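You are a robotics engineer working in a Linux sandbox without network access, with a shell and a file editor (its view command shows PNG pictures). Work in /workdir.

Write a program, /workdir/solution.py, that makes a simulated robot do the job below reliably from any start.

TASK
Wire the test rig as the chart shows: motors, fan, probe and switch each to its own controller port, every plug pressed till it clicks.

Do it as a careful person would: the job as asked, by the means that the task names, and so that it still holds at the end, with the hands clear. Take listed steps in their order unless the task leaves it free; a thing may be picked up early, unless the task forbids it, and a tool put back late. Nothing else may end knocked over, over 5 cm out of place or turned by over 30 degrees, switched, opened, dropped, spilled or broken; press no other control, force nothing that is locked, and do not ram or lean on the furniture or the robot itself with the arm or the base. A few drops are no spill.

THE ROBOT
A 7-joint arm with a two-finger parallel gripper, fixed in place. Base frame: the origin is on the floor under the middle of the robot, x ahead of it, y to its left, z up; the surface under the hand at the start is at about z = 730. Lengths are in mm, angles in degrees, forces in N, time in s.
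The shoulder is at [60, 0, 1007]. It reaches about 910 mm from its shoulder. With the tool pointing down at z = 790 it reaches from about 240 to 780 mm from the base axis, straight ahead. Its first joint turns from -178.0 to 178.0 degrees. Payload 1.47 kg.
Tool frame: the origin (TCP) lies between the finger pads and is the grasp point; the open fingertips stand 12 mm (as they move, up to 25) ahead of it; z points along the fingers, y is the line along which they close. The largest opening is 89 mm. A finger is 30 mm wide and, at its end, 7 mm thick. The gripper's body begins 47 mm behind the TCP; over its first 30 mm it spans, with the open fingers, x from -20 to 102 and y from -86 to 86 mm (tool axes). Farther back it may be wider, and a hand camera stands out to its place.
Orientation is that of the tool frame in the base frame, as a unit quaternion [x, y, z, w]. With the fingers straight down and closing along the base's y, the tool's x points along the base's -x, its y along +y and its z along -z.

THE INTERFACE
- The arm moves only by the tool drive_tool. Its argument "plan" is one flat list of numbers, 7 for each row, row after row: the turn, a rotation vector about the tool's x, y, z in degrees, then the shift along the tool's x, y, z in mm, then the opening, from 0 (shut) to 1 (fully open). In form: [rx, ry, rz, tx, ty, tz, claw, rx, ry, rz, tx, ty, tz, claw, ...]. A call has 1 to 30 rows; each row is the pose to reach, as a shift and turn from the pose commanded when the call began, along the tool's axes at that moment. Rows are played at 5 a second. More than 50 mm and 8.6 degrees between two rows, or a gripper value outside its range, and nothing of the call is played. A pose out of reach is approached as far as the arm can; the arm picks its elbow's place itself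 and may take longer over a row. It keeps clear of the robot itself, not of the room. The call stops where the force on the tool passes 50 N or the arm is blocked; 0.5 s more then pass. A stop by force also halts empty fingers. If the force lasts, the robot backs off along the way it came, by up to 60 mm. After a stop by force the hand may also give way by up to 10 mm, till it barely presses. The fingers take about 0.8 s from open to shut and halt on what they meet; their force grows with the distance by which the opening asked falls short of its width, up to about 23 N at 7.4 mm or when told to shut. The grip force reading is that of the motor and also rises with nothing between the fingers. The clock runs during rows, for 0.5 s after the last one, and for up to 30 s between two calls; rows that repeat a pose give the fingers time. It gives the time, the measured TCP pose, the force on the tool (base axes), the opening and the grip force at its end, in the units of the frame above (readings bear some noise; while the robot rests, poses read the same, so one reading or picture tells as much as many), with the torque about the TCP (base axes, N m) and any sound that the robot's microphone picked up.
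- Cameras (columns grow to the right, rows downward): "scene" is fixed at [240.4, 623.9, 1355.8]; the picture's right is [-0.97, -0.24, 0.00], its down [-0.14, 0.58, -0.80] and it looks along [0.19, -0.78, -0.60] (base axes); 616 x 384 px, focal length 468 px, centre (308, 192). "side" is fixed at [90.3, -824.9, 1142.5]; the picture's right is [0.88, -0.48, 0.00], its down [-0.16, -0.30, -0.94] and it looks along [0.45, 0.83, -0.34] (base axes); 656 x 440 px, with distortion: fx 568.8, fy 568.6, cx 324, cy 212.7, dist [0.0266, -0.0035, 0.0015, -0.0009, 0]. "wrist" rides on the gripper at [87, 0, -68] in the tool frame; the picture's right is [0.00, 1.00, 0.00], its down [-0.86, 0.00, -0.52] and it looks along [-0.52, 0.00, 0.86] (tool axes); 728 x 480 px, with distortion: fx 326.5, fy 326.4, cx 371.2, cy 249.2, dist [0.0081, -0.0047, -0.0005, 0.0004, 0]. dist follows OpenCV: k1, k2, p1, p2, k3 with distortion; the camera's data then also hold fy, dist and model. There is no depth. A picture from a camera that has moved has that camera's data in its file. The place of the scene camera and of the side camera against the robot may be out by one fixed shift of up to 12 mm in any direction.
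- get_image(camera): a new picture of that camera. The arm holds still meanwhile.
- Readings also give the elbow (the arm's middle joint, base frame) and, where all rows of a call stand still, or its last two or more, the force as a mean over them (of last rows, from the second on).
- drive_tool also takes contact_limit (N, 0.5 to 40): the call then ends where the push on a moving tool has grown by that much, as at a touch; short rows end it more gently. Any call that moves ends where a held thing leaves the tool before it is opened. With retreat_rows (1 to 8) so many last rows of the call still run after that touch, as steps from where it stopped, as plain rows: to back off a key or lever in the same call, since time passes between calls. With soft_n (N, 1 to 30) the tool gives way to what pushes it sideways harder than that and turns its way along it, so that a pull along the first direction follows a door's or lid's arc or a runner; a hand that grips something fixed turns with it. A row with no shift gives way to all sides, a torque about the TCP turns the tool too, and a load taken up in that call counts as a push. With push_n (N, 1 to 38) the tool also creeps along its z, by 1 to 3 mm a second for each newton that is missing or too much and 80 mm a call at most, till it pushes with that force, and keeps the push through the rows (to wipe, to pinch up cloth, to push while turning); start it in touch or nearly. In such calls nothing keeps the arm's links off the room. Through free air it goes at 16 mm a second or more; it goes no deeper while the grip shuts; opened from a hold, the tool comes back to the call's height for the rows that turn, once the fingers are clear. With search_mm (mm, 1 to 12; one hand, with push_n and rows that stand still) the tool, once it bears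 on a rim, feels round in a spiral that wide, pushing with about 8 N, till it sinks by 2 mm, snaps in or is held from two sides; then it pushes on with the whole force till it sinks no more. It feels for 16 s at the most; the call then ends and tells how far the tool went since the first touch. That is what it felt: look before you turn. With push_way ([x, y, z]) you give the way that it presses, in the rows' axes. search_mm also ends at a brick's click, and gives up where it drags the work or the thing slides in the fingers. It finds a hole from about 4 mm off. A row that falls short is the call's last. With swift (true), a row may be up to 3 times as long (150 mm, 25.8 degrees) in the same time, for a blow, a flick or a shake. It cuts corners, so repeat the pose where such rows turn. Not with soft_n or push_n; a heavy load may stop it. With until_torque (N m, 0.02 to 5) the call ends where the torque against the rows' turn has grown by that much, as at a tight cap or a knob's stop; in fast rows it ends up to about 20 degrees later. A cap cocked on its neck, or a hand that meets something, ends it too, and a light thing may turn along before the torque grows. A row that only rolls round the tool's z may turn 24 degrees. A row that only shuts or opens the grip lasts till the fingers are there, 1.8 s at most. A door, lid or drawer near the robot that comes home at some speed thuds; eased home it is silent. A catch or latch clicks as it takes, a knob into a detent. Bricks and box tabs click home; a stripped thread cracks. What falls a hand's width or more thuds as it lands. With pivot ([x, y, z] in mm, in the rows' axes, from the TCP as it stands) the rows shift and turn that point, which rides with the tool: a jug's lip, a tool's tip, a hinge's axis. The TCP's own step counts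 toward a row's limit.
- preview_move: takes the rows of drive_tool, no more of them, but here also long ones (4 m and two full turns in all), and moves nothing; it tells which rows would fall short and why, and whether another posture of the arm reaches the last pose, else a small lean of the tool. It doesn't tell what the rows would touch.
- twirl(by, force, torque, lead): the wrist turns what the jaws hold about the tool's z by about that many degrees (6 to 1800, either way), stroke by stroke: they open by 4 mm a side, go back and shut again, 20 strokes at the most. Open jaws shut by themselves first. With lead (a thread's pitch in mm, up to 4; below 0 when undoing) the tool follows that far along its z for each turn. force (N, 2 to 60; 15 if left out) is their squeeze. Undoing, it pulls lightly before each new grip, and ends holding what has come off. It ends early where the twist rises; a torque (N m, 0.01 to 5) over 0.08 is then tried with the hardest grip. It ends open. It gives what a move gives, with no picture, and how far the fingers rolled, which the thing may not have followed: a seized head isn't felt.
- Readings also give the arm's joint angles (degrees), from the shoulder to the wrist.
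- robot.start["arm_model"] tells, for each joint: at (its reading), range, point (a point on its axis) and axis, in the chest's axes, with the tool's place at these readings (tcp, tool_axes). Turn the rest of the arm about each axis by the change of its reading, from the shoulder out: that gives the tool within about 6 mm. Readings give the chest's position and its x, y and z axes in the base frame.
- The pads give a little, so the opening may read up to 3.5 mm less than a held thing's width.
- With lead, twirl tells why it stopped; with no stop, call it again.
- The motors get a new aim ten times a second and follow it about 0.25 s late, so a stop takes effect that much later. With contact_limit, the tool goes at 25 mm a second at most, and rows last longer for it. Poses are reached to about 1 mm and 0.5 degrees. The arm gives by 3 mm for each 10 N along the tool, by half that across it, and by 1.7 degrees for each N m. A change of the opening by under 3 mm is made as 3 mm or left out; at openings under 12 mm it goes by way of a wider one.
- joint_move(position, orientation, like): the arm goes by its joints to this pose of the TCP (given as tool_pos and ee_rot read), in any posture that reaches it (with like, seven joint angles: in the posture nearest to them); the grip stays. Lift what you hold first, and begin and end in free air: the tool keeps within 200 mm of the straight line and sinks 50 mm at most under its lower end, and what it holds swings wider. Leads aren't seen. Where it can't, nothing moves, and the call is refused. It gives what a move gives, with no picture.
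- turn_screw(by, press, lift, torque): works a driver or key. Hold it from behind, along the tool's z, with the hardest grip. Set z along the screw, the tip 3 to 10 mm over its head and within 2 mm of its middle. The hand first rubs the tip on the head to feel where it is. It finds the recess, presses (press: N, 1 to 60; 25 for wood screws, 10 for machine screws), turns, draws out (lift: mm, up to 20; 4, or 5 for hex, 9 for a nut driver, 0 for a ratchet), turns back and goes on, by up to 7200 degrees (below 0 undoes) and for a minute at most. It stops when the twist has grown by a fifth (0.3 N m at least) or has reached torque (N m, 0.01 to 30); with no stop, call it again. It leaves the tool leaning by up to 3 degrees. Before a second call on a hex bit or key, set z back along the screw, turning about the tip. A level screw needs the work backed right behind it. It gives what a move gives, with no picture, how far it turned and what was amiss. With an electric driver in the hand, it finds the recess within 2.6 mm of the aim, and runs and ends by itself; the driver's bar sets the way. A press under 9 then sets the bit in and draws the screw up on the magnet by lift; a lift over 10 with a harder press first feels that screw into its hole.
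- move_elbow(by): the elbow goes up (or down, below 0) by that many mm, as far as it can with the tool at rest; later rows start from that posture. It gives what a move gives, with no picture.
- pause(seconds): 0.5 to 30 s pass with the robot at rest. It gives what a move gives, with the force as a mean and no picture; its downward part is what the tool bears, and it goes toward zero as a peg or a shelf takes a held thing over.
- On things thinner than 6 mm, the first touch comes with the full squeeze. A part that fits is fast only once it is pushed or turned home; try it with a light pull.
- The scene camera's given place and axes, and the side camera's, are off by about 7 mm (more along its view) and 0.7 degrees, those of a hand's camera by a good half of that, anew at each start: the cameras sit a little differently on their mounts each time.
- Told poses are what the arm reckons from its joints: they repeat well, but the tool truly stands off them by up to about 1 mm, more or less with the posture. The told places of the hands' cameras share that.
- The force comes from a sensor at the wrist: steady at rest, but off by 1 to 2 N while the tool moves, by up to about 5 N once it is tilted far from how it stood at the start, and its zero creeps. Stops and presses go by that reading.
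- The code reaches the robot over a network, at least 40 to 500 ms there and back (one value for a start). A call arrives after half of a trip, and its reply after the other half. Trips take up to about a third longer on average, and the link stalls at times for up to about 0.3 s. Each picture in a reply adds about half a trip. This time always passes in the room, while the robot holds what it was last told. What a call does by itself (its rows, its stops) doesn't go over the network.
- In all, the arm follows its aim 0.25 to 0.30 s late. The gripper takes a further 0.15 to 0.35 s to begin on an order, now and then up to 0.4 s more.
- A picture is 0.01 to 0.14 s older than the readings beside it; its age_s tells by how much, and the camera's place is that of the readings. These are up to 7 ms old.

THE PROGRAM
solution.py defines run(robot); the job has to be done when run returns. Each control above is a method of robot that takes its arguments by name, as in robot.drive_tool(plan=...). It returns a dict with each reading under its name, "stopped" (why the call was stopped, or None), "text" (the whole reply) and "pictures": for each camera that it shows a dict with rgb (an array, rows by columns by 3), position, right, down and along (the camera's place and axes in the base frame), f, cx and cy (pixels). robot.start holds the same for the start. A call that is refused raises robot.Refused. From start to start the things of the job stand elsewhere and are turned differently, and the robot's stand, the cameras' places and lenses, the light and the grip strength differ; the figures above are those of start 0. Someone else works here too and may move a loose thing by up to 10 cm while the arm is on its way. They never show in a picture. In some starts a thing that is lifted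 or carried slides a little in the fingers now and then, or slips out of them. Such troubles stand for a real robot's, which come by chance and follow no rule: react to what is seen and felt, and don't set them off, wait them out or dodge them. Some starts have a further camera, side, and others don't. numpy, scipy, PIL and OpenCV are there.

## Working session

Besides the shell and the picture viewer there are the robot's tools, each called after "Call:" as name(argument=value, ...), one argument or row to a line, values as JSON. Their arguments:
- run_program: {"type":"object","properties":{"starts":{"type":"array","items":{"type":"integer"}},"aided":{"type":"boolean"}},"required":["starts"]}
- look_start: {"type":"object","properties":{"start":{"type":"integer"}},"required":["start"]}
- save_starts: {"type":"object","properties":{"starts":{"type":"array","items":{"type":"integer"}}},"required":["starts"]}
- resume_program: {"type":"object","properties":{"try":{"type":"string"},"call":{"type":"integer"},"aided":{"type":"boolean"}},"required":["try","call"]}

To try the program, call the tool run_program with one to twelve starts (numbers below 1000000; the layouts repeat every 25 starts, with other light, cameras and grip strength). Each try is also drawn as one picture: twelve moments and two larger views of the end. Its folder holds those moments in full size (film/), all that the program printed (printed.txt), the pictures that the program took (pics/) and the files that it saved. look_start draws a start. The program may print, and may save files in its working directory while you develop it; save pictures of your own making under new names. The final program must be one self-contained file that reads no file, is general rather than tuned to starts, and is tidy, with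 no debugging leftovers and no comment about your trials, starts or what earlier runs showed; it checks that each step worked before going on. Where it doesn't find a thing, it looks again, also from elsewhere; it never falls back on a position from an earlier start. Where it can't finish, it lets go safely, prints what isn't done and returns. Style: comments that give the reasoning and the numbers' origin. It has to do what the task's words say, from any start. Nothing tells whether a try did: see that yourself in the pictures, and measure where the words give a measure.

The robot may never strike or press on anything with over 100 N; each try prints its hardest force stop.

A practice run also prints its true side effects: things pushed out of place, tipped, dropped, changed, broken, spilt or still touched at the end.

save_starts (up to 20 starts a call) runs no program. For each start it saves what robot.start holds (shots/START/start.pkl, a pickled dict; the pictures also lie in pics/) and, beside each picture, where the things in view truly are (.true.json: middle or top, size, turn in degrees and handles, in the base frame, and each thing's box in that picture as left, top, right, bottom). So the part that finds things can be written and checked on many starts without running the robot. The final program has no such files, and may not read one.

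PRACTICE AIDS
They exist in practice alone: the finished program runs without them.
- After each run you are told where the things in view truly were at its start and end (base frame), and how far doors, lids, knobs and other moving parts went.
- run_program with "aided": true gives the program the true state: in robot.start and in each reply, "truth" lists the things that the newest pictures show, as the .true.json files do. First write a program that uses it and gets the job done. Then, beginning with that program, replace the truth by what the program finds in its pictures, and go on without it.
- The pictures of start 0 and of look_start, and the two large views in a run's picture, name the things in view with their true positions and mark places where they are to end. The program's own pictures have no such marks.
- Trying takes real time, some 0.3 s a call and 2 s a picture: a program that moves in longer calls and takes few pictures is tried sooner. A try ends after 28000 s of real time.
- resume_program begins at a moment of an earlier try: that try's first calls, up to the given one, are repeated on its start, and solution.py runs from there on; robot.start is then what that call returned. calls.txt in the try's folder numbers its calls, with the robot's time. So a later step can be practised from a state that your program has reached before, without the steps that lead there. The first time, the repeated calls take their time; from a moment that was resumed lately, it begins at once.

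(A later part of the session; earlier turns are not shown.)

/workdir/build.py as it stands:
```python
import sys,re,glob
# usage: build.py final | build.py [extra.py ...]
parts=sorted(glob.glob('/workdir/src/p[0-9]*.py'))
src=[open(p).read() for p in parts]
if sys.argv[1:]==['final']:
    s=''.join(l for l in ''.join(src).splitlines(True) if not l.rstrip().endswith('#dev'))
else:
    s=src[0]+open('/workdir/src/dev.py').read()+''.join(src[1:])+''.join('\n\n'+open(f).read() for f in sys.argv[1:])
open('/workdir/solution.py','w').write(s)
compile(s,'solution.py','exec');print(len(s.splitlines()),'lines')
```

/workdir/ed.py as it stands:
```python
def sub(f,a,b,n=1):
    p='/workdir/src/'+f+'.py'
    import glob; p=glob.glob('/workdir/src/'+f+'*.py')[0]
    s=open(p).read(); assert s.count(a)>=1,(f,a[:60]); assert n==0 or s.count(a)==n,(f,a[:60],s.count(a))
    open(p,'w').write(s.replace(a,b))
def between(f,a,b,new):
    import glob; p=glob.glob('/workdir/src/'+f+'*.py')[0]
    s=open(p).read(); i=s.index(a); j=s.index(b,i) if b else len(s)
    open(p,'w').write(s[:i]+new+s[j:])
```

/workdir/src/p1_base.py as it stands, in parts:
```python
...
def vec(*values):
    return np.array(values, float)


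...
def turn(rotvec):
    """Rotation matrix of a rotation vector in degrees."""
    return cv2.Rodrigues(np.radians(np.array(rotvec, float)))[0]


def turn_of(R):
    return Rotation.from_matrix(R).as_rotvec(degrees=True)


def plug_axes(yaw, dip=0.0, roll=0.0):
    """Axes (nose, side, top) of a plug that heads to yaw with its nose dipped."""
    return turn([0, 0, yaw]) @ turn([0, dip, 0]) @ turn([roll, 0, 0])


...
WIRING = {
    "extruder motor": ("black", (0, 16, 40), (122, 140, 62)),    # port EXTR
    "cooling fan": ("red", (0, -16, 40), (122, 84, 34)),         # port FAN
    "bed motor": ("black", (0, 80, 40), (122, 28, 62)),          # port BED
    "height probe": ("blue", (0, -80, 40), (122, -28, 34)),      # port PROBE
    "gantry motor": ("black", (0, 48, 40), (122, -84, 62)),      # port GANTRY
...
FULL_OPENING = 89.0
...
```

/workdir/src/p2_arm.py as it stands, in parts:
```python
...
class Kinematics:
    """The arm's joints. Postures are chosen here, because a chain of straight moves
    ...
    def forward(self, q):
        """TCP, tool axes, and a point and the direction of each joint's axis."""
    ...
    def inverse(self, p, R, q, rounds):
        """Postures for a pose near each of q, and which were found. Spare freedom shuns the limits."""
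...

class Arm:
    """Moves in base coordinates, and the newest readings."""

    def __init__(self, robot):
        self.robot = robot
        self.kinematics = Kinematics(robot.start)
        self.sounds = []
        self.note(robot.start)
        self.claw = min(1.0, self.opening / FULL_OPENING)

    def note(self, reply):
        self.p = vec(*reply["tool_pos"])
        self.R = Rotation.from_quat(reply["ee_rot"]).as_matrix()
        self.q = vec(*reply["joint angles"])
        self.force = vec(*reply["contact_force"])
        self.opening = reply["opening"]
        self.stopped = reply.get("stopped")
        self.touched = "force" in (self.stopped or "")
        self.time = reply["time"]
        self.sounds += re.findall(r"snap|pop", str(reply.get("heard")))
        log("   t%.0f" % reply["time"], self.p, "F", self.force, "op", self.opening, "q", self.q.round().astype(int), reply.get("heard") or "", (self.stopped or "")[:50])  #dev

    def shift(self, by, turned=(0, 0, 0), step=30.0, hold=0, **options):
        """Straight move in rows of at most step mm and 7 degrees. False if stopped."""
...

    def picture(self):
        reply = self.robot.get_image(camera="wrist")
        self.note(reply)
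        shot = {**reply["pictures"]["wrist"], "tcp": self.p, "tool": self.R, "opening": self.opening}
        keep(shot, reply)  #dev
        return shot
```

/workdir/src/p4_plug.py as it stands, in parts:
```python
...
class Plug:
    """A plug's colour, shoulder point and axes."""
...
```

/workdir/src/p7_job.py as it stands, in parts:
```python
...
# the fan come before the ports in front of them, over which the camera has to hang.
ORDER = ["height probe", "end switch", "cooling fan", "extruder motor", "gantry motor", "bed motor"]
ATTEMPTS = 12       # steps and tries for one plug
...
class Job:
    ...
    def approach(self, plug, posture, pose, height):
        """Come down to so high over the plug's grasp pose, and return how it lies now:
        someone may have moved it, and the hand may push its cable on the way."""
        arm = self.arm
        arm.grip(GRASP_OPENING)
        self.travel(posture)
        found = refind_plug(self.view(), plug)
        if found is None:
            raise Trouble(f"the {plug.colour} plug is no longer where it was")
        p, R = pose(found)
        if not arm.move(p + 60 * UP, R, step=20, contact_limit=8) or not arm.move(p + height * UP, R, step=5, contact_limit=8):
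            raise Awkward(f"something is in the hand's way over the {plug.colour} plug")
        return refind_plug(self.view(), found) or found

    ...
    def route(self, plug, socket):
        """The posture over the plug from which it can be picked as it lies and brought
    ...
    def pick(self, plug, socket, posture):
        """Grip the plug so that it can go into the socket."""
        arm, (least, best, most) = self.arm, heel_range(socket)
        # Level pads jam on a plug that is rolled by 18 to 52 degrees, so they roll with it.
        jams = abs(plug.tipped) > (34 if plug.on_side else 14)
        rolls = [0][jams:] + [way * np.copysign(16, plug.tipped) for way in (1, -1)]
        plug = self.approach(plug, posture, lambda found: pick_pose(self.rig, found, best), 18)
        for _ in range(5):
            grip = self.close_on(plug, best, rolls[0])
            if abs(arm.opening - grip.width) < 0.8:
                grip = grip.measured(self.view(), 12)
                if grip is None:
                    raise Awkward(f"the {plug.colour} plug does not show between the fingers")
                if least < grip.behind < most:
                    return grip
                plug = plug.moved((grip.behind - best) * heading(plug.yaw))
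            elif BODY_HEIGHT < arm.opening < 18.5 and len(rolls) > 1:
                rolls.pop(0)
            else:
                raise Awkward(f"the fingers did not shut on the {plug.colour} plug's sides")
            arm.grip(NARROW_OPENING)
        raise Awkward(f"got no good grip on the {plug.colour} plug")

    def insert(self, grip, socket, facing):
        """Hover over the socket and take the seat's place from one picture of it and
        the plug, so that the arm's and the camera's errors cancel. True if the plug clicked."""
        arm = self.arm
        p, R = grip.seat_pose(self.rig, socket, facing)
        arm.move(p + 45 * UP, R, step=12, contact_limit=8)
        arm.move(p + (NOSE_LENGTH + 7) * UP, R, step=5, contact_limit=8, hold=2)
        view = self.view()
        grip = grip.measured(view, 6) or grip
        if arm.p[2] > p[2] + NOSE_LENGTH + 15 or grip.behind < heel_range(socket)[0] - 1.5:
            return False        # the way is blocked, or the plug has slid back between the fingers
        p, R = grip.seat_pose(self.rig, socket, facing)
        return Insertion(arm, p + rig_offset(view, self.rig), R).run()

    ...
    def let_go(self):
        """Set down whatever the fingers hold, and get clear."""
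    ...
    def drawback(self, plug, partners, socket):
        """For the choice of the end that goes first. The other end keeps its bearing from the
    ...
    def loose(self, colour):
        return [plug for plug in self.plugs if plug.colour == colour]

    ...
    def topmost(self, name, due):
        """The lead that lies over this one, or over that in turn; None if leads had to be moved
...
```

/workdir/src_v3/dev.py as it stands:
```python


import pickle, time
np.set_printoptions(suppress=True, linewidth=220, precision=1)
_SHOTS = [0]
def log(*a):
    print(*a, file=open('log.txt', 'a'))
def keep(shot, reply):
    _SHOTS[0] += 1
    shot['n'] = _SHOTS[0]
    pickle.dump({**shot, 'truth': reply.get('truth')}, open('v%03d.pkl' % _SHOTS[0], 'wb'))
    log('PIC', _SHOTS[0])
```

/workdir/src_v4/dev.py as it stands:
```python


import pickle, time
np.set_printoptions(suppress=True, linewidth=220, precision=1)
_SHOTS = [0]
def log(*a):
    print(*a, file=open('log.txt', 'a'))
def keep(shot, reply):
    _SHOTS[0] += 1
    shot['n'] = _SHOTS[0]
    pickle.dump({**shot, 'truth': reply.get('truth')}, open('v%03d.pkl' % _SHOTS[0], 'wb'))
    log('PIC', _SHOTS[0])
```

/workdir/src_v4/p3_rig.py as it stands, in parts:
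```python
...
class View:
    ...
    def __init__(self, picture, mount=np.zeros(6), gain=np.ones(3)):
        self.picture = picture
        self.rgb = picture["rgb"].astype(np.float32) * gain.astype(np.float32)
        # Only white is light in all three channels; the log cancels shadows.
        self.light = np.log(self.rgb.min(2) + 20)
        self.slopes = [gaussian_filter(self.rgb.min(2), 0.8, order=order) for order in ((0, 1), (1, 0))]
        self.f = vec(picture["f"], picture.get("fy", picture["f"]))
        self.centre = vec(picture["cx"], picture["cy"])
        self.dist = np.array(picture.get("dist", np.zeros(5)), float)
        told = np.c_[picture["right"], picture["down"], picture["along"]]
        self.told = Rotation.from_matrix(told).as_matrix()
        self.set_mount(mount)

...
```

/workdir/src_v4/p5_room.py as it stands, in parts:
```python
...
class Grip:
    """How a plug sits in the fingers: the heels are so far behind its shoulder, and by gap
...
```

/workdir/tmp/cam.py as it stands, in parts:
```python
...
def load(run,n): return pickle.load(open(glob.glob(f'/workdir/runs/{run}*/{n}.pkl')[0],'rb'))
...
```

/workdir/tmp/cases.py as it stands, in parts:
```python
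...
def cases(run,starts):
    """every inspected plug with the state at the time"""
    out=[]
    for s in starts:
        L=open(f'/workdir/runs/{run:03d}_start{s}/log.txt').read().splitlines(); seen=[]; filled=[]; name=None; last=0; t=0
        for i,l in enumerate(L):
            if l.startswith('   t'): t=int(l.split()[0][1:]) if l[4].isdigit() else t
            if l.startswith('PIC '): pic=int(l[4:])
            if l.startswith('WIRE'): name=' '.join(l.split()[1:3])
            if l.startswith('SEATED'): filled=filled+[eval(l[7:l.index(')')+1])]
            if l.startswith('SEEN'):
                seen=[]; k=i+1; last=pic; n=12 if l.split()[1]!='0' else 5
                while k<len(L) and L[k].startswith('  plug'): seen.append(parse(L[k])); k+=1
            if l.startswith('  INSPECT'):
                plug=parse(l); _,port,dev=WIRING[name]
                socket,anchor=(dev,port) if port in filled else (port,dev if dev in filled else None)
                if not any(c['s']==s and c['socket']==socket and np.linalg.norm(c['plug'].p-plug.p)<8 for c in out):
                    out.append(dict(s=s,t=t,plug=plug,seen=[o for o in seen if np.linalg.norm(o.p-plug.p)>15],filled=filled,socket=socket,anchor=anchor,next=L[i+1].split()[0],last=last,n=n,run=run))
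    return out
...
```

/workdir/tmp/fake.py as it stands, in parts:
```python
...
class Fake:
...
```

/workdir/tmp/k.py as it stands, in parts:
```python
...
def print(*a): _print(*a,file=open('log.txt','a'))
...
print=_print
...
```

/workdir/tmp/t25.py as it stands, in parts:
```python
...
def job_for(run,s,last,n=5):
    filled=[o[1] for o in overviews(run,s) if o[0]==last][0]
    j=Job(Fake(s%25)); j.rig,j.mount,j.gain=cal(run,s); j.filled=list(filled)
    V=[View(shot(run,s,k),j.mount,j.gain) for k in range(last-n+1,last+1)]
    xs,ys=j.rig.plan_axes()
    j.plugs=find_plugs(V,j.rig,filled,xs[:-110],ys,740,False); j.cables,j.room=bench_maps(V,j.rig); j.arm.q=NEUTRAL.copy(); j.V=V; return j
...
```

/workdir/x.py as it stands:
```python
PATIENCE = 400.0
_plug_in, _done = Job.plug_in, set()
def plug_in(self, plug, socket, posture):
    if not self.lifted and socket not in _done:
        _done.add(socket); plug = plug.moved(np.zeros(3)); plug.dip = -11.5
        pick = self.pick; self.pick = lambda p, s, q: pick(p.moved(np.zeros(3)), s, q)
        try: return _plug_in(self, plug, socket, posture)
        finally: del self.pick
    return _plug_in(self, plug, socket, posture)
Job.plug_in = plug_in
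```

Call:
run_program(
  starts=[52,53,56,58,62,66,69,54,59,60],
)

```text
start 52: the program crashed; ended at 6 s after 3 calls; force stops 0; side effects: none; picture: runs/025_start52/film.png
truly, at the start (base frame, mm): black motor lead middle [785.0, 299.0, 732.0]; motor lead plug middle [678.0, 336.0, 735.0], turned -98.0 degrees; motor lead plug middle [672.0, 292.0, 735.0], turned -98.0 degrees; red fan lead middle [366.0, 23.0, 732.0]; fan lead plug middle [367.0, 235.0, 735.0], turned 180.0 degrees; fan lead plug middle [365.0, -188.0, 735.0], turned 0.0 degrees; black motor lead middle [485.0, 23.0, 733.0]; motor lead plug middle [443.0, 230.0, 735.0], turned -171.0 degrees; motor lead plug middle [528.0, -184.0, 735.0], turned 12.0 degrees; blue probe lead middle [497.0, 142.0, 732.0]; probe lead plug middle [462.0, 348.0, 735.0], turned -176.0 degrees; probe lead plug middle [503.0, -62.0, 735.0], turned -14.0 degrees; black motor lead middle [752.0, -155.0, 732.0]; motor lead plug middle [652.0, -129.0, 735.0], turned -98.0 degrees; motor lead plug middle [646.0, -172.0, 735.0], turned -98.0 degrees; yellow switch lead middle [473.0, 163.0, 733.0]
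truly, at the end (base frame, mm): black motor lead middle [785.0, 299.0, 732.0]; motor lead plug middle [678.0, 336.0, 735.0], turned -98.0 degrees; motor lead plug middle [672.0, 292.0, 735.0], turned -98.0 degrees; red fan lead middle [366.0, 23.0, 732.0]; fan lead plug middle [367.0, 235.0, 735.0], turned 180.0 degrees; fan lead plug middle [365.0, -188.0, 735.0], turned 0.0 degrees; black motor lead middle [485.0, 23.0, 733.0]; motor lead plug middle [443.0, 230.0, 735.0], turned -171.0 degrees; motor lead plug middle [528.0, -184.0, 735.0], turned 12.0 degrees; blue probe lead middle [497.0, 142.0, 732.0]; probe lead plug middle [462.0, 348.0, 735.0], turned -176.0 degrees; probe lead plug middle [503.0, -62.0, 735.0], turned -14.0 degrees; black motor lead middle [752.0, -155.0, 732.0]; motor lead plug middle [652.0, -129.0, 735.0], turned -98.0 degrees; motor lead plug middle [646.0, -172.0, 735.0], turned -98.0 degrees; yellow switch lead middle [473.0, 163.0, 733.0]
Traceback (most recent call last):
  File "solution.py", line 1904, in run
    job.survey()
    ~~~~~~~~~~^^
  File "solution.py", line 1300, in survey
    view = self.look(vec(x, y, BENCH_Z), distance)
  File "solution.py", line 1293, in look
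    return self.view()
           ~~~~~~~~~^^
  File "solution.py", line 1285, in view
    return View(self.arm.picture(), self.mount, self.gain)
                ~~~~~~~~~~~~~~~~^^
  File "solution.py", line 276, in picture
    self.note(reply)
    ~~~~~~~~~^^^^^^^
  File "solution.py", line 217, in note
    self.p = vec(*reply["tool_pos"])
                  ~~~~~^^^^^^^^^^^^
KeyError: 'tool_pos'

start 53: the program crashed; ended at 6 s after 3 calls; force stops 0; side effects: none; picture: runs/025_start53/film.png
truly, at the start (base frame, mm): black motor lead middle [645.0, 229.0, 732.0]; motor lead plug middle [533.0, 244.0, 735.0], turned -86.0 degrees; motor lead plug middle [536.0, 200.0, 735.0], turned -86.0 degrees; red fan lead middle [288.0, -21.0, 732.0]; fan lead plug middle [287.0, 191.0, 735.0], turned -180.0 degrees; fan lead plug middle [290.0, -232.0, 735.0], turned 0.0 degrees; black motor lead middle [372.0, -76.0, 733.0]; motor lead plug middle [351.0, 134.0, 735.0], turned -163.0 degrees; motor lead plug middle [381.0, -287.0, 735.0], turned 3.0 degrees; blue probe lead middle [417.0, -55.0, 732.0]; probe lead plug middle [410.0, 156.0, 735.0], turned -178.0 degrees; probe lead plug middle [424.0, -266.0, 735.0], turned 2.0 degrees; black motor lead middle [612.0, -239.0, 732.0]; motor lead plug middle [499.0, -232.0, 735.0], turned -82.0 degrees; motor lead plug middle [505.0, -275.0, 735.0], turned -82.0 degrees; yellow switch lead middle [371.0, 15.0, 734.0]
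truly, at the end (base frame, mm): black motor lead middle [645.0, 229.0, 732.0]; motor lead plug middle [533.0, 244.0, 735.0], turned -86.0 degrees; motor lead plug middle [536.0, 200.0, 735.0], turned -86.0 degrees; red fan lead middle [288.0, -21.0, 732.0]; fan lead plug middle [287.0, 191.0, 735.0], turned -180.0 degrees; fan lead plug middle [290.0, -232.0, 735.0], turned 0.0 degrees; black motor lead middle [372.0, -76.0, 733.0]; motor lead plug middle [351.0, 134.0, 735.0], turned -163.0 degrees; motor lead plug middle [381.0, -287.0, 735.0], turned 3.0 degrees; blue probe lead middle [417.0, -55.0, 732.0]; probe lead plug middle [410.0, 156.0, 735.0], turned -178.0 degrees; probe lead plug middle [424.0, -266.0, 735.0], turned 2.0 degrees; black motor lead middle [612.0, -239.0, 732.0]; motor lead plug middle [499.0, -232.0, 735.0], turned -82.0 degrees; motor lead plug middle [505.0, -275.0, 735.0], turned -82.0 degrees; yellow switch lead middle [371.0, 15.0, 734.0]
Traceback (most recent call last):
  File "solution.py", line 1904, in run
    job.survey()
    ~~~~~~~~~~^^
  File "solution.py", line 1300, in survey
    view = self.look(vec(x, y, BENCH_Z), distance)
  File "solution.py", line 1293, in look
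    return self.view()
           ~~~~~~~~~^^
  File "solution.py", line 1285, in view
    return View(self.arm.picture(), self.mount, self.gain)
                ~~~~~~~~~~~~~~~~^^
  File "solution.py", line 276, in picture
    self.note(reply)
    ~~~~~~~~~^^^^^^^
  File "solution.py", line 217, in note
    self.p = vec(*reply["tool_pos"])
                  ~~~~~^^^^^^^^^^^^
KeyError: 'tool_pos'

start 56: the program crashed; ended at 6 s after 3 calls; force stops 0; side effects: none; picture: runs/025_start56/film.png
truly, at the start (base frame, mm): black motor lead middle [699.0, 249.0, 732.0]; motor lead plug middle [589.0, 277.0, 735.0], turned -93.0 degrees; motor lead plug middle [587.0, 233.0, 735.0], turned -93.0 degrees; red fan lead middle [417.0, 95.0, 733.0]; fan lead plug middle [417.0, 306.0, 735.0], turned 180.0 degrees; fan lead plug middle [413.0, -115.0, 735.0], turned -4.0 degrees; black motor lead middle [422.0, 4.0, 735.0]; motor lead plug middle [426.0, 215.0, 742.0], turned 176.0 degrees; motor lead plug middle [436.0, -207.0, 735.0], turned 6.0 degrees; blue probe lead middle [516.0, -30.0, 732.0]; probe lead plug middle [505.0, 181.0, 735.0], turned -177.0 degrees; probe lead plug middle [527.0, -242.0, 735.0], turned 3.0 degrees; black motor lead middle [772.0, -282.0, 732.0]; motor lead plug middle [684.0, -212.0, 735.0], turned -117.0 degrees; motor lead plug middle [664.0, -251.0, 735.0], turned -117.0 degrees; yellow switch lead middle [432.0, 84.0, 733.0]
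truly, at the end (base frame, mm): black motor lead middle [699.0, 249.0, 732.0]; motor lead plug middle [589.0, 277.0, 735.0], turned -93.0 degrees; motor lead plug middle [587.0, 233.0, 735.0], turned -93.0 degrees; red fan lead middle [417.0, 95.0, 733.0]; fan lead plug middle [417.0, 306.0, 735.0], turned 180.0 degrees; fan lead plug middle [413.0, -116.0, 735.0], turned -4.0 degrees; black motor lead middle [421.0, 4.0, 735.0]; motor lead plug middle [423.0, 215.0, 742.0], turned 176.0 degrees; motor lead plug middle [436.0, -207.0, 735.0], turned 6.0 degrees; blue probe lead middle [516.0, -30.0, 732.0]; probe lead plug middle [505.0, 181.0, 735.0], turned -177.0 degrees; probe lead plug middle [527.0, -242.0, 735.0], turned 3.0 degrees; black motor lead middle [772.0, -282.0, 732.0]; motor lead plug middle [684.0, -212.0, 735.0], turned -117.0 degrees; motor lead plug middle [664.0, -251.0, 735.0], turned -117.0 degrees; yellow switch lead middle [432.0, 84.0, 733.0]
Traceback (most recent call last):
  File "solution.py", line 1904, in run
    job.survey()
    ~~~~~~~~~~^^
  File "solution.py", line 1300, in survey
    view = self.look(vec(x, y, BENCH_Z), distance)
  File "solution.py", line 1293, in look
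    return self.view()
           ~~~~~~~~~^^
  File "solution.py", line 1285, in view
    return View(self.arm.picture(), self.mount, self.gain)
                ~~~~~~~~~~~~~~~~^^
  File "solution.py", line 276, in picture
    self.note(reply)
    ~~~~~~~~~^^^^^^^
  File "solution.py", line 217, in note
    self.p = vec(*reply["tool_pos"])
                  ~~~~~^^^^^^^^^^^^
KeyError: 'tool_pos'

start 58: the program crashed; ended at 7 s after 3 calls; force stops 0; side effects: none; picture: runs/025_start58/film.png
truly, at the start (base frame, mm): black motor lead middle [652.0, 151.0, 732.0]; motor lead plug middle [541.0, 175.0, 735.0], turned -91.0 degrees; motor lead plug middle [540.0, 131.0, 735.0], turned -91.0 degrees; red fan lead middle [357.0, -174.0, 734.0]; fan lead plug middle [414.0, 3.0, 738.0], turned 131.0 degrees; fan lead plug middle [376.0, -377.0, 735.0], turned 1.0 degrees; black motor lead middle [310.0, -7.0, 733.0]; motor lead plug middle [294.0, 203.0, 735.0], turned -178.0 degrees; motor lead plug middle [302.0, -215.0, 735.0], turned -13.0 degrees; blue probe lead middle [413.0, -24.0, 732.0]; probe lead plug middle [414.0, 187.0, 735.0], turned 180.0 degrees; probe lead plug middle [412.0, -236.0, 735.0], turned 0.0 degrees; black motor lead middle [636.0, -338.0, 732.0]; motor lead plug middle [523.0, -326.0, 735.0], turned -84.0 degrees; motor lead plug middle [528.0, -370.0, 735.0], turned -84.0 degrees; yellow switch lead middle [355.0, -128.0, 733.0]
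truly, at the end (base frame, mm): black motor lead middle [652.0, 151.0, 732.0]; motor lead plug middle [541.0, 175.0, 735.0], turned -91.0 degrees; motor lead plug middle [540.0, 131.0, 735.0], turned -91.0 degrees; red fan lead middle [357.0, -174.0, 734.0]; fan lead plug middle [414.0, 3.0, 738.0], turned 131.0 degrees; fan lead plug middle [376.0, -377.0, 735.0], turned 1.0 degrees; black motor lead middle [310.0, -7.0, 733.0]; motor lead plug middle [294.0, 203.0, 735.0], turned -178.0 degrees; motor lead plug middle [302.0, -215.0, 735.0], turned -13.0 degrees; blue probe lead middle [413.0, -24.0, 732.0]; probe lead plug middle [414.0, 187.0, 735.0], turned 180.0 degrees; probe lead plug middle [412.0, -236.0, 735.0], turned 0.0 degrees; black motor lead middle [636.0, -338.0, 732.0]; motor lead plug middle [523.0, -326.0, 735.0], turned -84.0 degrees; motor lead plug middle [528.0, -370.0, 735.0], turned -84.0 degrees; yellow switch lead middle [355.0, -128.0, 733.0]
Traceback (most recent call last):
  File "solution.py", line 1904, in run
    job.survey()
    ~~~~~~~~~~^^
  File "solution.py", line 1300, in survey
    view = self.look(vec(x, y, BENCH_Z), distance)
  File "solution.py", line 1293, in look
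    return self.view()
           ~~~~~~~~~^^
  File "solution.py", line 1285, in view
    return View(self.arm.picture(), self.mount, self.gain)
                ~~~~~~~~~~~~~~~~^^
  File "solution.py", line 276, in picture
    self.note(reply)
    ~~~~~~~~~^^^^^^^
  File "solution.py", line 217, in note
    self.p = vec(*reply["tool_pos"])
                  ~~~~~^^^^^^^^^^^^
KeyError: 'tool_pos'

start 62: the program crashed; ended at 7 s after 3 calls; force stops 0; side effects: none; picture: runs/025_start62/film.png
truly, at the start (base frame, mm): black motor lead middle [744.0, 237.0, 732.0]; motor lead plug middle [641.0, 279.0, 735.0], turned -107.0 degrees; motor lead plug middle [629.0, 237.0, 735.0], turned -107.0 degrees; red fan lead middle [367.0, -41.0, 733.0]; fan lead plug middle [416.0, 152.0, 735.0], turned 144.0 degrees; fan lead plug middle [378.0, -248.0, 735.0], turned 2.0 degrees; black motor lead middle [350.0, 84.0, 733.0]; motor lead plug middle [336.0, 295.0, 735.0], turned -175.0 degrees; motor lead plug middle [347.0, -126.0, 735.0], turned -6.0 degrees; blue probe lead middle [468.0, 30.0, 732.0]; probe lead plug middle [478.0, 241.0, 735.0], turned 177.0 degrees; probe lead plug middle [458.0, -182.0, 735.0], turned -3.0 degrees; black motor lead middle [682.0, -227.0, 732.0]; motor lead plug middle [583.0, -170.0, 735.0], turned -109.0 degrees; motor lead plug middle [569.0, -212.0, 735.0], turned -109.0 degrees; yellow switch lead middle [440.0, -24.0, 732.0]
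truly, at the end (base frame, mm): black motor lead middle [744.0, 237.0, 732.0]; motor lead plug middle [641.0, 279.0, 735.0], turned -107.0 degrees; motor lead plug middle [629.0, 237.0, 735.0], turned -107.0 degrees; red fan lead middle [367.0, -41.0, 733.0]; fan lead plug middle [416.0, 152.0, 735.0], turned 144.0 degrees; fan lead plug middle [378.0, -248.0, 735.0], turned 2.0 degrees; black motor lead middle [350.0, 84.0, 733.0]; motor lead plug middle [336.0, 295.0, 735.0], turned -175.0 degrees; motor lead plug middle [347.0, -126.0, 735.0], turned -6.0 degrees; blue probe lead middle [468.0, 30.0, 732.0]; probe lead plug middle [478.0, 241.0, 735.0], turned 177.0 degrees; probe lead plug middle [458.0, -182.0, 735.0], turned -3.0 degrees; black motor lead middle [682.0, -227.0, 732.0]; motor lead plug middle [583.0, -170.0, 735.0], turned -109.0 degrees; motor lead plug middle [569.0, -212.0, 735.0], turned -109.0 degrees; yellow switch lead middle [440.0, -24.0, 732.0]
Traceback (most recent call last):
  File "solution.py", line 1904, in run
    job.survey()
    ~~~~~~~~~~^^
  File "solution.py", line 1300, in survey
    view = self.look(vec(x, y, BENCH_Z), distance)
  File "solution.py", line 1293, in look
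    return self.view()
           ~~~~~~~~~^^
  File "solution.py", line 1285, in view
    return View(self.arm.picture(), self.mount, self.gain)
                ~~~~~~~~~~~~~~~~^^
  File "solution.py", line 276, in picture
    self.note(reply)
    ~~~~~~~~~^^^^^^^
  File "solution.py", line 217, in note
    self.p = vec(*reply["tool_pos"])
                  ~~~~~^^^^^^^^^^^^
KeyError: 'tool_pos'

start 66: the program crashed; ended at 6 s after 3 calls; force stops 0; side effects: none; picture: runs/025_start66/film.png
truly, at the start (base frame, mm): black motor lead middle [627.0, 243.0, 732.0]; motor lead plug middle [530.0, 279.0, 735.0], turned -118.0 degrees; motor lead plug middle [510.0, 240.0, 735.0], turned -118.0 degrees; red fan lead middle [241.0, -39.0, 732.0]; fan lead plug middle [221.0, 171.0, 735.0], turned -175.0 degrees; fan lead plug middle [261.0, -250.0, 735.0], turned 5.0 degrees; black motor lead middle [304.0, 92.0, 733.0]; motor lead plug middle [249.0, 295.0, 735.0], turned -167.0 degrees; motor lead plug middle [374.0, -107.0, 735.0], turned 22.0 degrees; blue probe lead middle [335.0, -21.0, 733.0]; probe lead plug middle [363.0, 188.0, 735.0], turned 172.0 degrees; probe lead plug middle [301.0, -229.0, 735.0], turned -9.0 degrees; black motor lead middle [596.0, -195.0, 738.0]; motor lead plug middle [497.0, -178.0, 735.0], turned -58.0 degrees; motor lead plug middle [520.0, -215.0, 735.0], turned -58.0 degrees; yellow switch lead middle [316.0, -39.0, 733.0]
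truly, at the end (base frame, mm): black motor lead middle [627.0, 243.0, 732.0]; motor lead plug middle [530.0, 279.0, 735.0], turned -118.0 degrees; motor lead plug middle [510.0, 240.0, 735.0], turned -118.0 degrees; red fan lead middle [241.0, -39.0, 732.0]; fan lead plug middle [221.0, 171.0, 735.0], turned -175.0 degrees; fan lead plug middle [261.0, -250.0, 735.0], turned 5.0 degrees; black motor lead middle [304.0, 92.0, 733.0]; motor lead plug middle [249.0, 295.0, 735.0], turned -167.0 degrees; motor lead plug middle [374.0, -107.0, 735.0], turned 22.0 degrees; blue probe lead middle [335.0, -21.0, 733.0]; probe lead plug middle [363.0, 188.0, 735.0], turned 172.0 degrees; probe lead plug middle [301.0, -229.0, 735.0], turned -9.0 degrees; black motor lead middle [596.0, -195.0, 738.0]; motor lead plug middle [497.0, -178.0, 735.0], turned -58.0 degrees; motor lead plug middle [520.0, -215.0, 735.0], turned -58.0 degrees; yellow switch lead middle [316.0, -39.0, 733.0]
Traceback (most recent call last):
  File "solution.py", line 1904, in run
    job.survey()
    ~~~~~~~~~~^^
  File "solution.py", line 1300, in survey
    view = self.look(vec(x, y, BENCH_Z), distance)
  File "solution.py", line 1293, in look
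    return self.view()
           ~~~~~~~~~^^
  File "solution.py", line 1285, in view
    return View(self.arm.picture(), self.mount, self.gain)
                ~~~~~~~~~~~~~~~~^^
  File "solution.py", line 276, in picture
    self.note(reply)
    ~~~~~~~~~^^^^^^^
  File "solution.py", line 217, in note
    self.p = vec(*reply["tool_pos"])
                  ~~~~~^^^^^^^^^^^^
KeyError: 'tool_pos'

start 69: the program crashed; ended at 7 s after 3 calls; force stops 0; side effects: none; picture: runs/025_start69/film.png
truly, at the start (base frame, mm): black motor lead middle [607.0, 162.0, 732.0]; motor lead plug middle [496.0, 187.0, 735.0], turned -91.0 degrees; motor lead plug middle [495.0, 143.0, 735.0], turned -91.0 degrees; red fan lead middle [274.0, -66.0, 732.0]; fan lead plug middle [267.0, 146.0, 735.0], turned -178.0 degrees; fan lead plug middle [281.0, -277.0, 735.0], turned 2.0 degrees; black motor lead middle [299.0, -123.0, 732.0]; motor lead plug middle [300.0, 88.0, 735.0], turned 180.0 degrees; motor lead plug middle [298.0, -335.0, 735.0], turned 0.0 degrees; blue probe lead middle [402.0, -108.0, 735.0]; probe lead plug middle [473.0, 84.0, 747.0], turned 148.0 degrees; probe lead plug middle [389.0, -317.0, 735.0], turned 6.0 degrees; black motor lead middle [590.0, -341.0, 732.0]; motor lead plug middle [483.0, -305.0, 735.0], turned -97.0 degrees; motor lead plug middle [477.0, -349.0, 735.0], turned -97.0 degrees; yellow switch lead middle [397.0, 7.0, 733.0]
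truly, at the end (base frame, mm): black motor lead middle [607.0, 162.0, 732.0]; motor lead plug middle [496.0, 187.0, 735.0], turned -91.0 degrees; motor lead plug middle [495.0, 143.0, 735.0], turned -91.0 degrees; red fan lead middle [274.0, -66.0, 732.0]; fan lead plug middle [267.0, 146.0, 735.0], turned -178.0 degrees; fan lead plug middle [281.0, -277.0, 735.0], turned 2.0 degrees; black motor lead middle [299.0, -123.0, 732.0]; motor lead plug middle [300.0, 88.0, 735.0], turned 180.0 degrees; motor lead plug middle [298.0, -335.0, 735.0], turned 0.0 degrees; blue probe lead middle [402.0, -108.0, 735.0]; probe lead plug middle [473.0, 84.0, 747.0], turned 148.0 degrees; probe lead plug middle [389.0, -317.0, 735.0], turned 6.0 degrees; black motor lead middle [590.0, -341.0, 732.0]; motor lead plug middle [483.0, -305.0, 735.0], turned -97.0 degrees; motor lead plug middle [477.0, -349.0, 735.0], turned -97.0 degrees; yellow switch lead middle [397.0, 7.0, 733.0]
Traceback (most recent call last):
  File "solution.py", line 1904, in run
    job.survey()
    ~~~~~~~~~~^^
  File "solution.py", line 1300, in survey
    view = self.look(vec(x, y, BENCH_Z), distance)
  File "solution.py", line 1293, in look
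    return self.view()
           ~~~~~~~~~^^
  File "solution.py", line 1285, in view
    return View(self.arm.picture(), self.mount, self.gain)
                ~~~~~~~~~~~~~~~~^^
  File "solution.py", line 276, in picture
    self.note(reply)
    ~~~~~~~~~^^^^^^^
  File "solution.py", line 217, in note
    self.p = vec(*reply["tool_pos"])
                  ~~~~~^^^^^^^^^^^^
KeyError: 'tool_pos'

start 54: the program crashed; ended at 7 s after 3 calls; force stops 0; side effects: none; picture: runs/025_start54/film.png
truly, at the start (base frame, mm): black motor lead middle [632.0, 277.0, 732.0]; motor lead plug middle [522.0, 305.0, 735.0], turned -93.0 degrees; motor lead plug middle [520.0, 261.0, 735.0], turned -93.0 degrees; red fan lead middle [335.0, -12.0, 732.0]; fan lead plug middle [332.0, 200.0, 735.0], turned -179.0 degrees; fan lead plug middle [339.0, -223.0, 735.0], turned 1.0 degrees; black motor lead middle [383.0, 10.0, 732.0]; motor lead plug middle [384.0, 221.0, 735.0], turned 180.0 degrees; motor lead plug middle [382.0, -202.0, 735.0], turned 0.0 degrees; blue probe lead middle [440.0, -16.0, 732.0]; probe lead plug middle [462.0, 195.0, 735.0], turned 174.0 degrees; probe lead plug middle [418.0, -226.0, 735.0], turned -6.0 degrees; black motor lead middle [621.0, -215.0, 732.0]; motor lead plug middle [510.0, -193.0, 735.0], turned -90.0 degrees; motor lead plug middle [510.0, -237.0, 735.0], turned -90.0 degrees; yellow switch lead middle [416.0, 67.0, 732.0]
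truly, at the end (base frame, mm): black motor lead middle [632.0, 277.0, 732.0]; motor lead plug middle [522.0, 305.0, 735.0], turned -93.0 degrees; motor lead plug middle [520.0, 261.0, 735.0], turned -93.0 degrees; red fan lead middle [335.0, -12.0, 732.0]; fan lead plug middle [332.0, 200.0, 735.0], turned -179.0 degrees; fan lead plug middle [339.0, -223.0, 735.0], turned 1.0 degrees; black motor lead middle [383.0, 10.0, 732.0]; motor lead plug middle [384.0, 221.0, 735.0], turned 180.0 degrees; motor lead plug middle [382.0, -202.0, 735.0], turned 0.0 degrees; blue probe lead middle [440.0, -16.0, 732.0]; probe lead plug middle [462.0, 195.0, 735.0], turned 174.0 degrees; probe lead plug middle [418.0, -226.0, 735.0], turned -6.0 degrees; black motor lead middle [621.0, -215.0, 732.0]; motor lead plug middle [510.0, -193.0, 735.0], turned -90.0 degrees; motor lead plug middle [510.0, -237.0, 735.0], turned -90.0 degrees; yellow switch lead middle [416.0, 67.0, 732.0]
Traceback (most recent call last):
  File "solution.py", line 1904, in run
    job.survey()
    ~~~~~~~~~~^^
  File "solution.py", line 1300, in survey
    view = self.look(vec(x, y, BENCH_Z), distance)
  File "solution.py", line 1293, in look
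    return self.view()
           ~~~~~~~~~^^
  File "solution.py", line 1285, in view
    return View(self.arm.picture(), self.mount, self.gain)
                ~~~~~~~~~~~~~~~~^^
  File "solution.py", line 276, in picture
    self.note(reply)
    ~~~~~~~~~^^^^^^^
  File "solution.py", line 217, in note
    self.p = vec(*reply["tool_pos"])
                  ~~~~~^^^^^^^^^^^^
KeyError: 'tool_pos'

start 59: the program crashed; ended at 6 s after 3 calls; force stops 0; side effects: none; picture: runs/025_start59/film.png
truly, at the start (base frame, mm): black motor lead middle [750.0, 236.0, 732.0]; motor lead plug middle [637.0, 241.0, 735.0], turned -81.0 degrees; motor lead plug middle [643.0, 197.0, 735.0], turned -81.0 degrees; red fan lead middle [392.0, 43.0, 732.0]; fan lead plug middle [387.0, 255.0, 735.0], turned -179.0 degrees; fan lead plug middle [396.0, -168.0, 735.0], turned 1.0 degrees; black motor lead middle [435.0, -111.0, 732.0]; motor lead plug middle [416.0, 100.0, 735.0], turned -175.0 degrees; motor lead plug middle [453.0, -322.0, 735.0], turned 5.0 degrees; blue probe lead middle [523.0, 21.0, 732.0]; probe lead plug middle [528.0, 233.0, 735.0], turned 179.0 degrees; probe lead plug middle [518.0, -190.0, 735.0], turned -1.0 degrees; black motor lead middle [734.0, -224.0, 732.0]; motor lead plug middle [619.0, -240.0, 735.0], turned -62.0 degrees; motor lead plug middle [640.0, -279.0, 735.0], turned -62.0 degrees; yellow switch lead middle [476.0, -1.0, 732.0]
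truly, at the end (base frame, mm): black motor lead middle [750.0, 236.0, 732.0]; motor lead plug middle [637.0, 241.0, 735.0], turned -81.0 degrees; motor lead plug middle [643.0, 197.0, 735.0], turned -81.0 degrees; red fan lead middle [392.0, 43.0, 732.0]; fan lead plug middle [387.0, 255.0, 735.0], turned -179.0 degrees; fan lead plug middle [396.0, -168.0, 735.0], turned 1.0 degrees; black motor lead middle [435.0, -111.0, 732.0]; motor lead plug middle [416.0, 100.0, 735.0], turned -175.0 degrees; motor lead plug middle [453.0, -322.0, 735.0], turned 5.0 degrees; blue probe lead middle [523.0, 21.0, 732.0]; probe lead plug middle [528.0, 233.0, 735.0], turned 179.0 degrees; probe lead plug middle [518.0, -190.0, 735.0], turned -1.0 degrees; black motor lead middle [734.0, -224.0, 732.0]; motor lead plug middle [619.0, -240.0, 735.0], turned -62.0 degrees; motor lead plug middle [640.0, -279.0, 735.0], turned -62.0 degrees; yellow switch lead middle [476.0, -1.0, 732.0]
Traceback (most recent call last):
  File "solution.py", line 1904, in run
    job.survey()
    ~~~~~~~~~~^^
  File "solution.py", line 1300, in survey
    view = self.look(vec(x, y, BENCH_Z), distance)
  File "solution.py", line 1293, in look
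    return self.view()
           ~~~~~~~~~^^
  File "solution.py", line 1285, in view
    return View(self.arm.picture(), self.mount, self.gain)
                ~~~~~~~~~~~~~~~~^^
  File "solution.py", line 276, in picture
    self.note(reply)
    ~~~~~~~~~^^^^^^^
  File "solution.py", line 217, in note
    self.p = vec(*reply["tool_pos"])
                  ~~~~~^^^^^^^^^^^^
KeyError: 'tool_pos'

start 60: the program crashed; ended at 6 s after 3 calls; force stops 0; side effects: none; picture: runs/025_start60/film.png
truly, at the start (base frame, mm): black motor lead middle [644.0, 297.0, 732.0]; motor lead plug middle [545.0, 345.0, 735.0], turned -110.0 degrees; motor lead plug middle [529.0, 304.0, 735.0], turned -110.0 degrees; red fan lead middle [405.0, 17.0, 732.0]; fan lead plug middle [378.0, 227.0, 735.0], turned -169.0 degrees; fan lead plug middle [417.0, -194.0, 735.0], turned 2.0 degrees; black motor lead middle [368.0, 56.0, 732.0]; motor lead plug middle [363.0, 268.0, 735.0], turned -179.0 degrees; motor lead plug middle [372.0, -155.0, 735.0], turned 1.0 degrees; blue probe lead middle [453.0, 31.0, 732.0]; probe lead plug middle [456.0, 242.0, 735.0], turned 179.0 degrees; probe lead plug middle [450.0, -181.0, 735.0], turned -1.0 degrees; black motor lead middle [619.0, -220.0, 732.0]; motor lead plug middle [533.0, -147.0, 735.0], turned -119.0 degrees; motor lead plug middle [512.0, -186.0, 735.0], turned -119.0 degrees; yellow switch lead middle [421.0, 96.0, 732.0]
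truly, at the end (base frame, mm): black motor lead middle [644.0, 297.0, 732.0]; motor lead plug middle [545.0, 345.0, 735.0], turned -110.0 degrees; motor lead plug middle [529.0, 304.0, 735.0], turned -110.0 degrees; red fan lead middle [405.0, 17.0, 732.0]; fan lead plug middle [378.0, 227.0, 735.0], turned -169.0 degrees; fan lead plug middle [417.0, -194.0, 735.0], turned 2.0 degrees; black motor lead middle [368.0, 56.0, 732.0]; motor lead plug middle [363.0, 268.0, 735.0], turned -179.0 degrees; motor lead plug middle [372.0, -155.0, 735.0], turned 1.0 degrees; blue probe lead middle [453.0, 31.0, 732.0]; probe lead plug middle [456.0, 242.0, 735.0], turned 179.0 degrees; probe lead plug middle [450.0, -181.0, 735.0], turned -1.0 degrees; black motor lead middle [619.0, -220.0, 732.0]; motor lead plug middle [533.0, -147.0, 735.0], turned -119.0 degrees; motor lead plug middle [512.0, -186.0, 735.0], turned -119.0 degrees; yellow switch lead middle [421.0, 96.0, 732.0]
Traceback (most recent call last):
  File "solution.py", line 1904, in run
    job.survey()
    ~~~~~~~~~~^^
  File "solution.py", line 1300, in survey
    view = self.look(vec(x, y, BENCH_Z), distance)
  File "solution.py", line 1293, in look
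    return self.view()
           ~~~~~~~~~^^
  File "solution.py", line 1285, in view
    return View(self.arm.picture(), self.mount, self.gain)
                ~~~~~~~~~~~~~~~~^^
  File "solution.py", line 276, in picture
    self.note(reply)
    ~~~~~~~~~^^^^^^^
  File "solution.py", line 217, in note
    self.p = vec(*reply["tool_pos"])
                  ~~~~~^^^^^^^^^^^^
KeyError: 'tool_pos'
```

```bash
cd /workdir && cat > /tmp/e.py <<'E'
import sys; sys.path.insert(0,'/workdir')
from ed import *
between('p2','    def picture(self):',None,'''    def picture(self):
        """With the tool's pose at that moment: it may have settled further since the last reading."""
        shot = self.robot.get_image(camera="wrist")["pictures"]["wrist"]
        R = camera_axes(shot) @ self.camera_turn.T
        shot = {**shot, "tcp": shot["position"] - R @ self.camera_place, "tool": R, "opening": self.opening}
        keep(shot, {})  #dev
        log("   settled", (shot["tcp"] - self.p) @ R, turn_of(R @ self.R.T))  #dev
        return shot
''')
sub('p2','''        self.claw = min(1.0, self.opening / FULL_OPENING)
''','''        self.claw = min(1.0, self.opening / FULL_OPENING)
        shot = robot.start["pictures"]["wrist"]
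        self.camera_place, self.camera_turn = (shot["position"] - self.p) @ self.R, self.R.T @ camera_axes(shot)
''')
sub('p2','class Arm:','''def camera_axes(picture):
    return Rotation.from_matrix(np.c_[picture["right"], picture["down"], picture["along"]]).as_matrix()


class Arm:''')
sub('p3','''        told = np.c_[picture["right"], picture["down"], picture["along"]]
        self.told = Rotation.from_matrix(told).as_matrix()
''','''        self.told = camera_axes(picture)
''')
E
python /tmp/e.py; python build.py x.py; cd tmp; python - <<'E'
from cases import *
np.set_printoptions(precision=2)
for s in (13,14,15):
    a=Arm(Fake(s)); D=[]
    for n in range(1,120):
        sh=shot(21,s,n); R=camera_axes(sh)@a.camera_turn.T; D.append(np.r_[(sh['position']-R@a.camera_place-sh['tcp'])@R,turn_of(sh['tool'].T@R)])
    print(a.camera_place,np.median(D,0),np.percentile(np.abs(D),90,0),np.abs(D).max(0))
print(Fake(13).start['pictures']['wrist']['right'],Fake(13).start['ee_rot'],sh['right'],sh['position'])
E
```

```text
1931 lines
[ 86.1  -0.2 -67.6] [ 1.15  0.53  0.27 -0.01  0.17 -0.03] [1.46 0.85 0.52 0.16 0.28 0.12] [1.8  1.62 1.44 0.39 0.63 0.21]
[ 86.6    0.43 -67.8 ] [ 0.03 -0.78  0.05 -0.09  0.06  0.02] [0.47 1.16 0.38 0.19 0.15 0.11] [1.23 1.76 1.02 0.4  0.62 0.19]
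[ 86.5   -0.19 -67.7 ] [ 0.42  0.75  0.08 -0.14  0.05 -0.02] [0.9  1.14 0.49 0.28 0.15 0.13] [1.55 2.13 1.29 0.4  0.42 0.55]
[-0.  1. -0.] [0.0, 1.0, 0.0, 0.0] [ 0. -1.  0.] [ 616.2 -253.7 1004.8]
```

```bash
cd /workdir && cp src_v4/p3_rig.py src/p3_rig.py && cat > /tmp/e.py <<'E'
import sys; sys.path.insert(0,'/workdir')
from ed import *
between('p2','    def picture(self):',None,'''    def picture(self):
        reply = self.robot.get_image(camera="wrist")
        shot = {**reply["pictures"]["wrist"], "tcp": self.p, "tool": self.R, "opening": self.opening}
        keep(shot, reply)  #dev
        return shot
''')
between('p2','        shot = robot.start["pictures"]','\n    def note(','')
between('p2','def camera_axes(','class Arm:','')
sub('p7','''R, step=5, contact_limit=8, hold=2)
''','''R, step=5, contact_limit=8)
        arm.shift(np.zeros(3), hold=1)      # the pose that goes with the picture is read at rest
''')
E
python /tmp/e.py; python build.py x.py; diff src_v4/p2_arm.py src/p2_arm.py; cat > tmp/sim.py <<'E'
# dry run of the motion code against a kinematic stand-in, to catch plain errors
from cases import *
class Dry(Fake):
    def __init__(s,n):
        Fake.__init__(s,n); s.K=Kinematics(s.start); s.q=vec(*s.start['joint angles']); s.op=0; s.t=0; s.p,s.R=s.K.forward(s.q)[:2]; s.width=14
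    def reply(s): s.t+=1; return dict(tool_pos=s.p,ee_rot=Rotation.from_matrix(s.R).as_quat(),contact_force=[0,0,0],opening=s.op,time=s.t,**{'joint angles':s.q})
    def drive_tool(s,plan,**k):
        r=np.reshape(plan,(-1,7)); assert len(r)<=30; r=r[-1]; s.p=s.p+s.R@r[3:6]; s.R=s.R@turn(r[:3]); s.op=max(r[6]*89,s.width); s.q=s.K.inverse(s.p,s.R,s.q[None],20)[0][0]; return s.reply()
    def joint_move(s,position,orientation,like): s.q=vec(*like); s.p,s.R=s.K.forward(s.q)[:2]; return s.reply()
run,st,last,T,P=pickle.load(open('tr_12.pkl','rb')); j0=job_for(run,st,last)
j=Job(Dry(12)); j.rig,j.plugs,j.cables,j.room,j.views=j0.rig,j0.plugs,j0.cables,j0.room,j0.V
Job.view=lambda s:None; refind_plug=lambda v,p:p; Job.inspect=lambda s,p:p; Grip.measured=lambda s,v,r:s; rig_offset=lambda v,r:np.zeros(3)
import dv; dv.refind_plug=refind_plug; dv.rig_offset=rig_offset
print(j.topmost('height probe',ORDER), j.topmost('cooling fan',ORDER), j.lifted)
b=j.loose('blue')[0]
for d,r in ((0,0),(21,0),(-16,0),(5,25),(20,-45)):
    p=Plug('blue',b.p,plug_axes(b.yaw,d,r)); q=j.route(p,WIRING['height probe'][1]); j.arm.robot.width=10 if p.on_side else 14
    try: j.plug_in(p,WIRING['height probe'][1],q)
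    except Trouble as t: print(d,r,t); j.let_go()
print([round(j.drawback(p,j.loose('red'),WIRING['cooling fan'][1]),1) for p in j.loose('red')])
E
cd tmp; python sim.py
```

```text
1924 lines
68c68
<         refused = np.maximum(0, -25 - second) / 15 * (third > 10) + np.clip((abs(first) - 85) / 10, 0, 1) * (second > 30)
---
>         refused = np.maximum(0, -25 - second) / 15 * (third > 10) + np.interp(abs(first), (85, 95, 120, 150), (0, 1, 1, 4)) * (second > 30)
89,90c89,93
<         """The unbroken chain of postures that leads on from q through the poses, or None."""
<         return next((list(chain[1:]) for chain in self.extend(q[None, None], poses)), None)
---
>         """An unbroken chain of postures that leads on from q through the poses, or None.
>         Near a joint's limit it may take a swing of the elbow to get under way."""
>         first, found = self.inverse(*poses[0], q + np.outer((0, 1, -1, 2, -2, 3, -3), (12, 0, -12, 0, 0, 0, 0)), 20)
>         chains = self.extend(np.stack([np.broadcast_to(q, first.shape), first], 1)[found], poses[1:])
>         return next((list(chain[1:]) for chain in chains), None)
height probe None [<black [ 346.9 -124.5  735.3] y-97 d4 r-0 s0.95>]Traceback (most recent call last):
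  File "/workdir/tmp/sim.py", line 18, in <module>
    try: j.plug_in(p,WIRING['height probe'][1],q)
         ~~~~~~~~~^^^^^^^^^^^^^^^^^^^^^^^^^^^^^^^
  File "<string>", line 1633, in plug_in
  File "<string>", line 1598, in pick
TypeError: slice indices must be integers or None or have an __index__ method
```

```bash
cd /workdir && python - <<'E'
from ed import *
sub('p7','rolls = [0][jams:] + [way','rolls = ([] if jams else [0]) + [way')
E
python build.py x.py; cd tmp; python sim.py
```

```text
1924 lines
height probe None [<black [ 346.9 -124.5  735.3] y-97 d4 r-0 s0.95>]
0 0 the blue plug did not go in
21 0 the blue plug did not go in
-16 0 the blue plug did not go in
5 25 the blue plug did not go in
20 -45 the blue plug did not go in
[np.float64(1.0), np.float64(1.6)]
```

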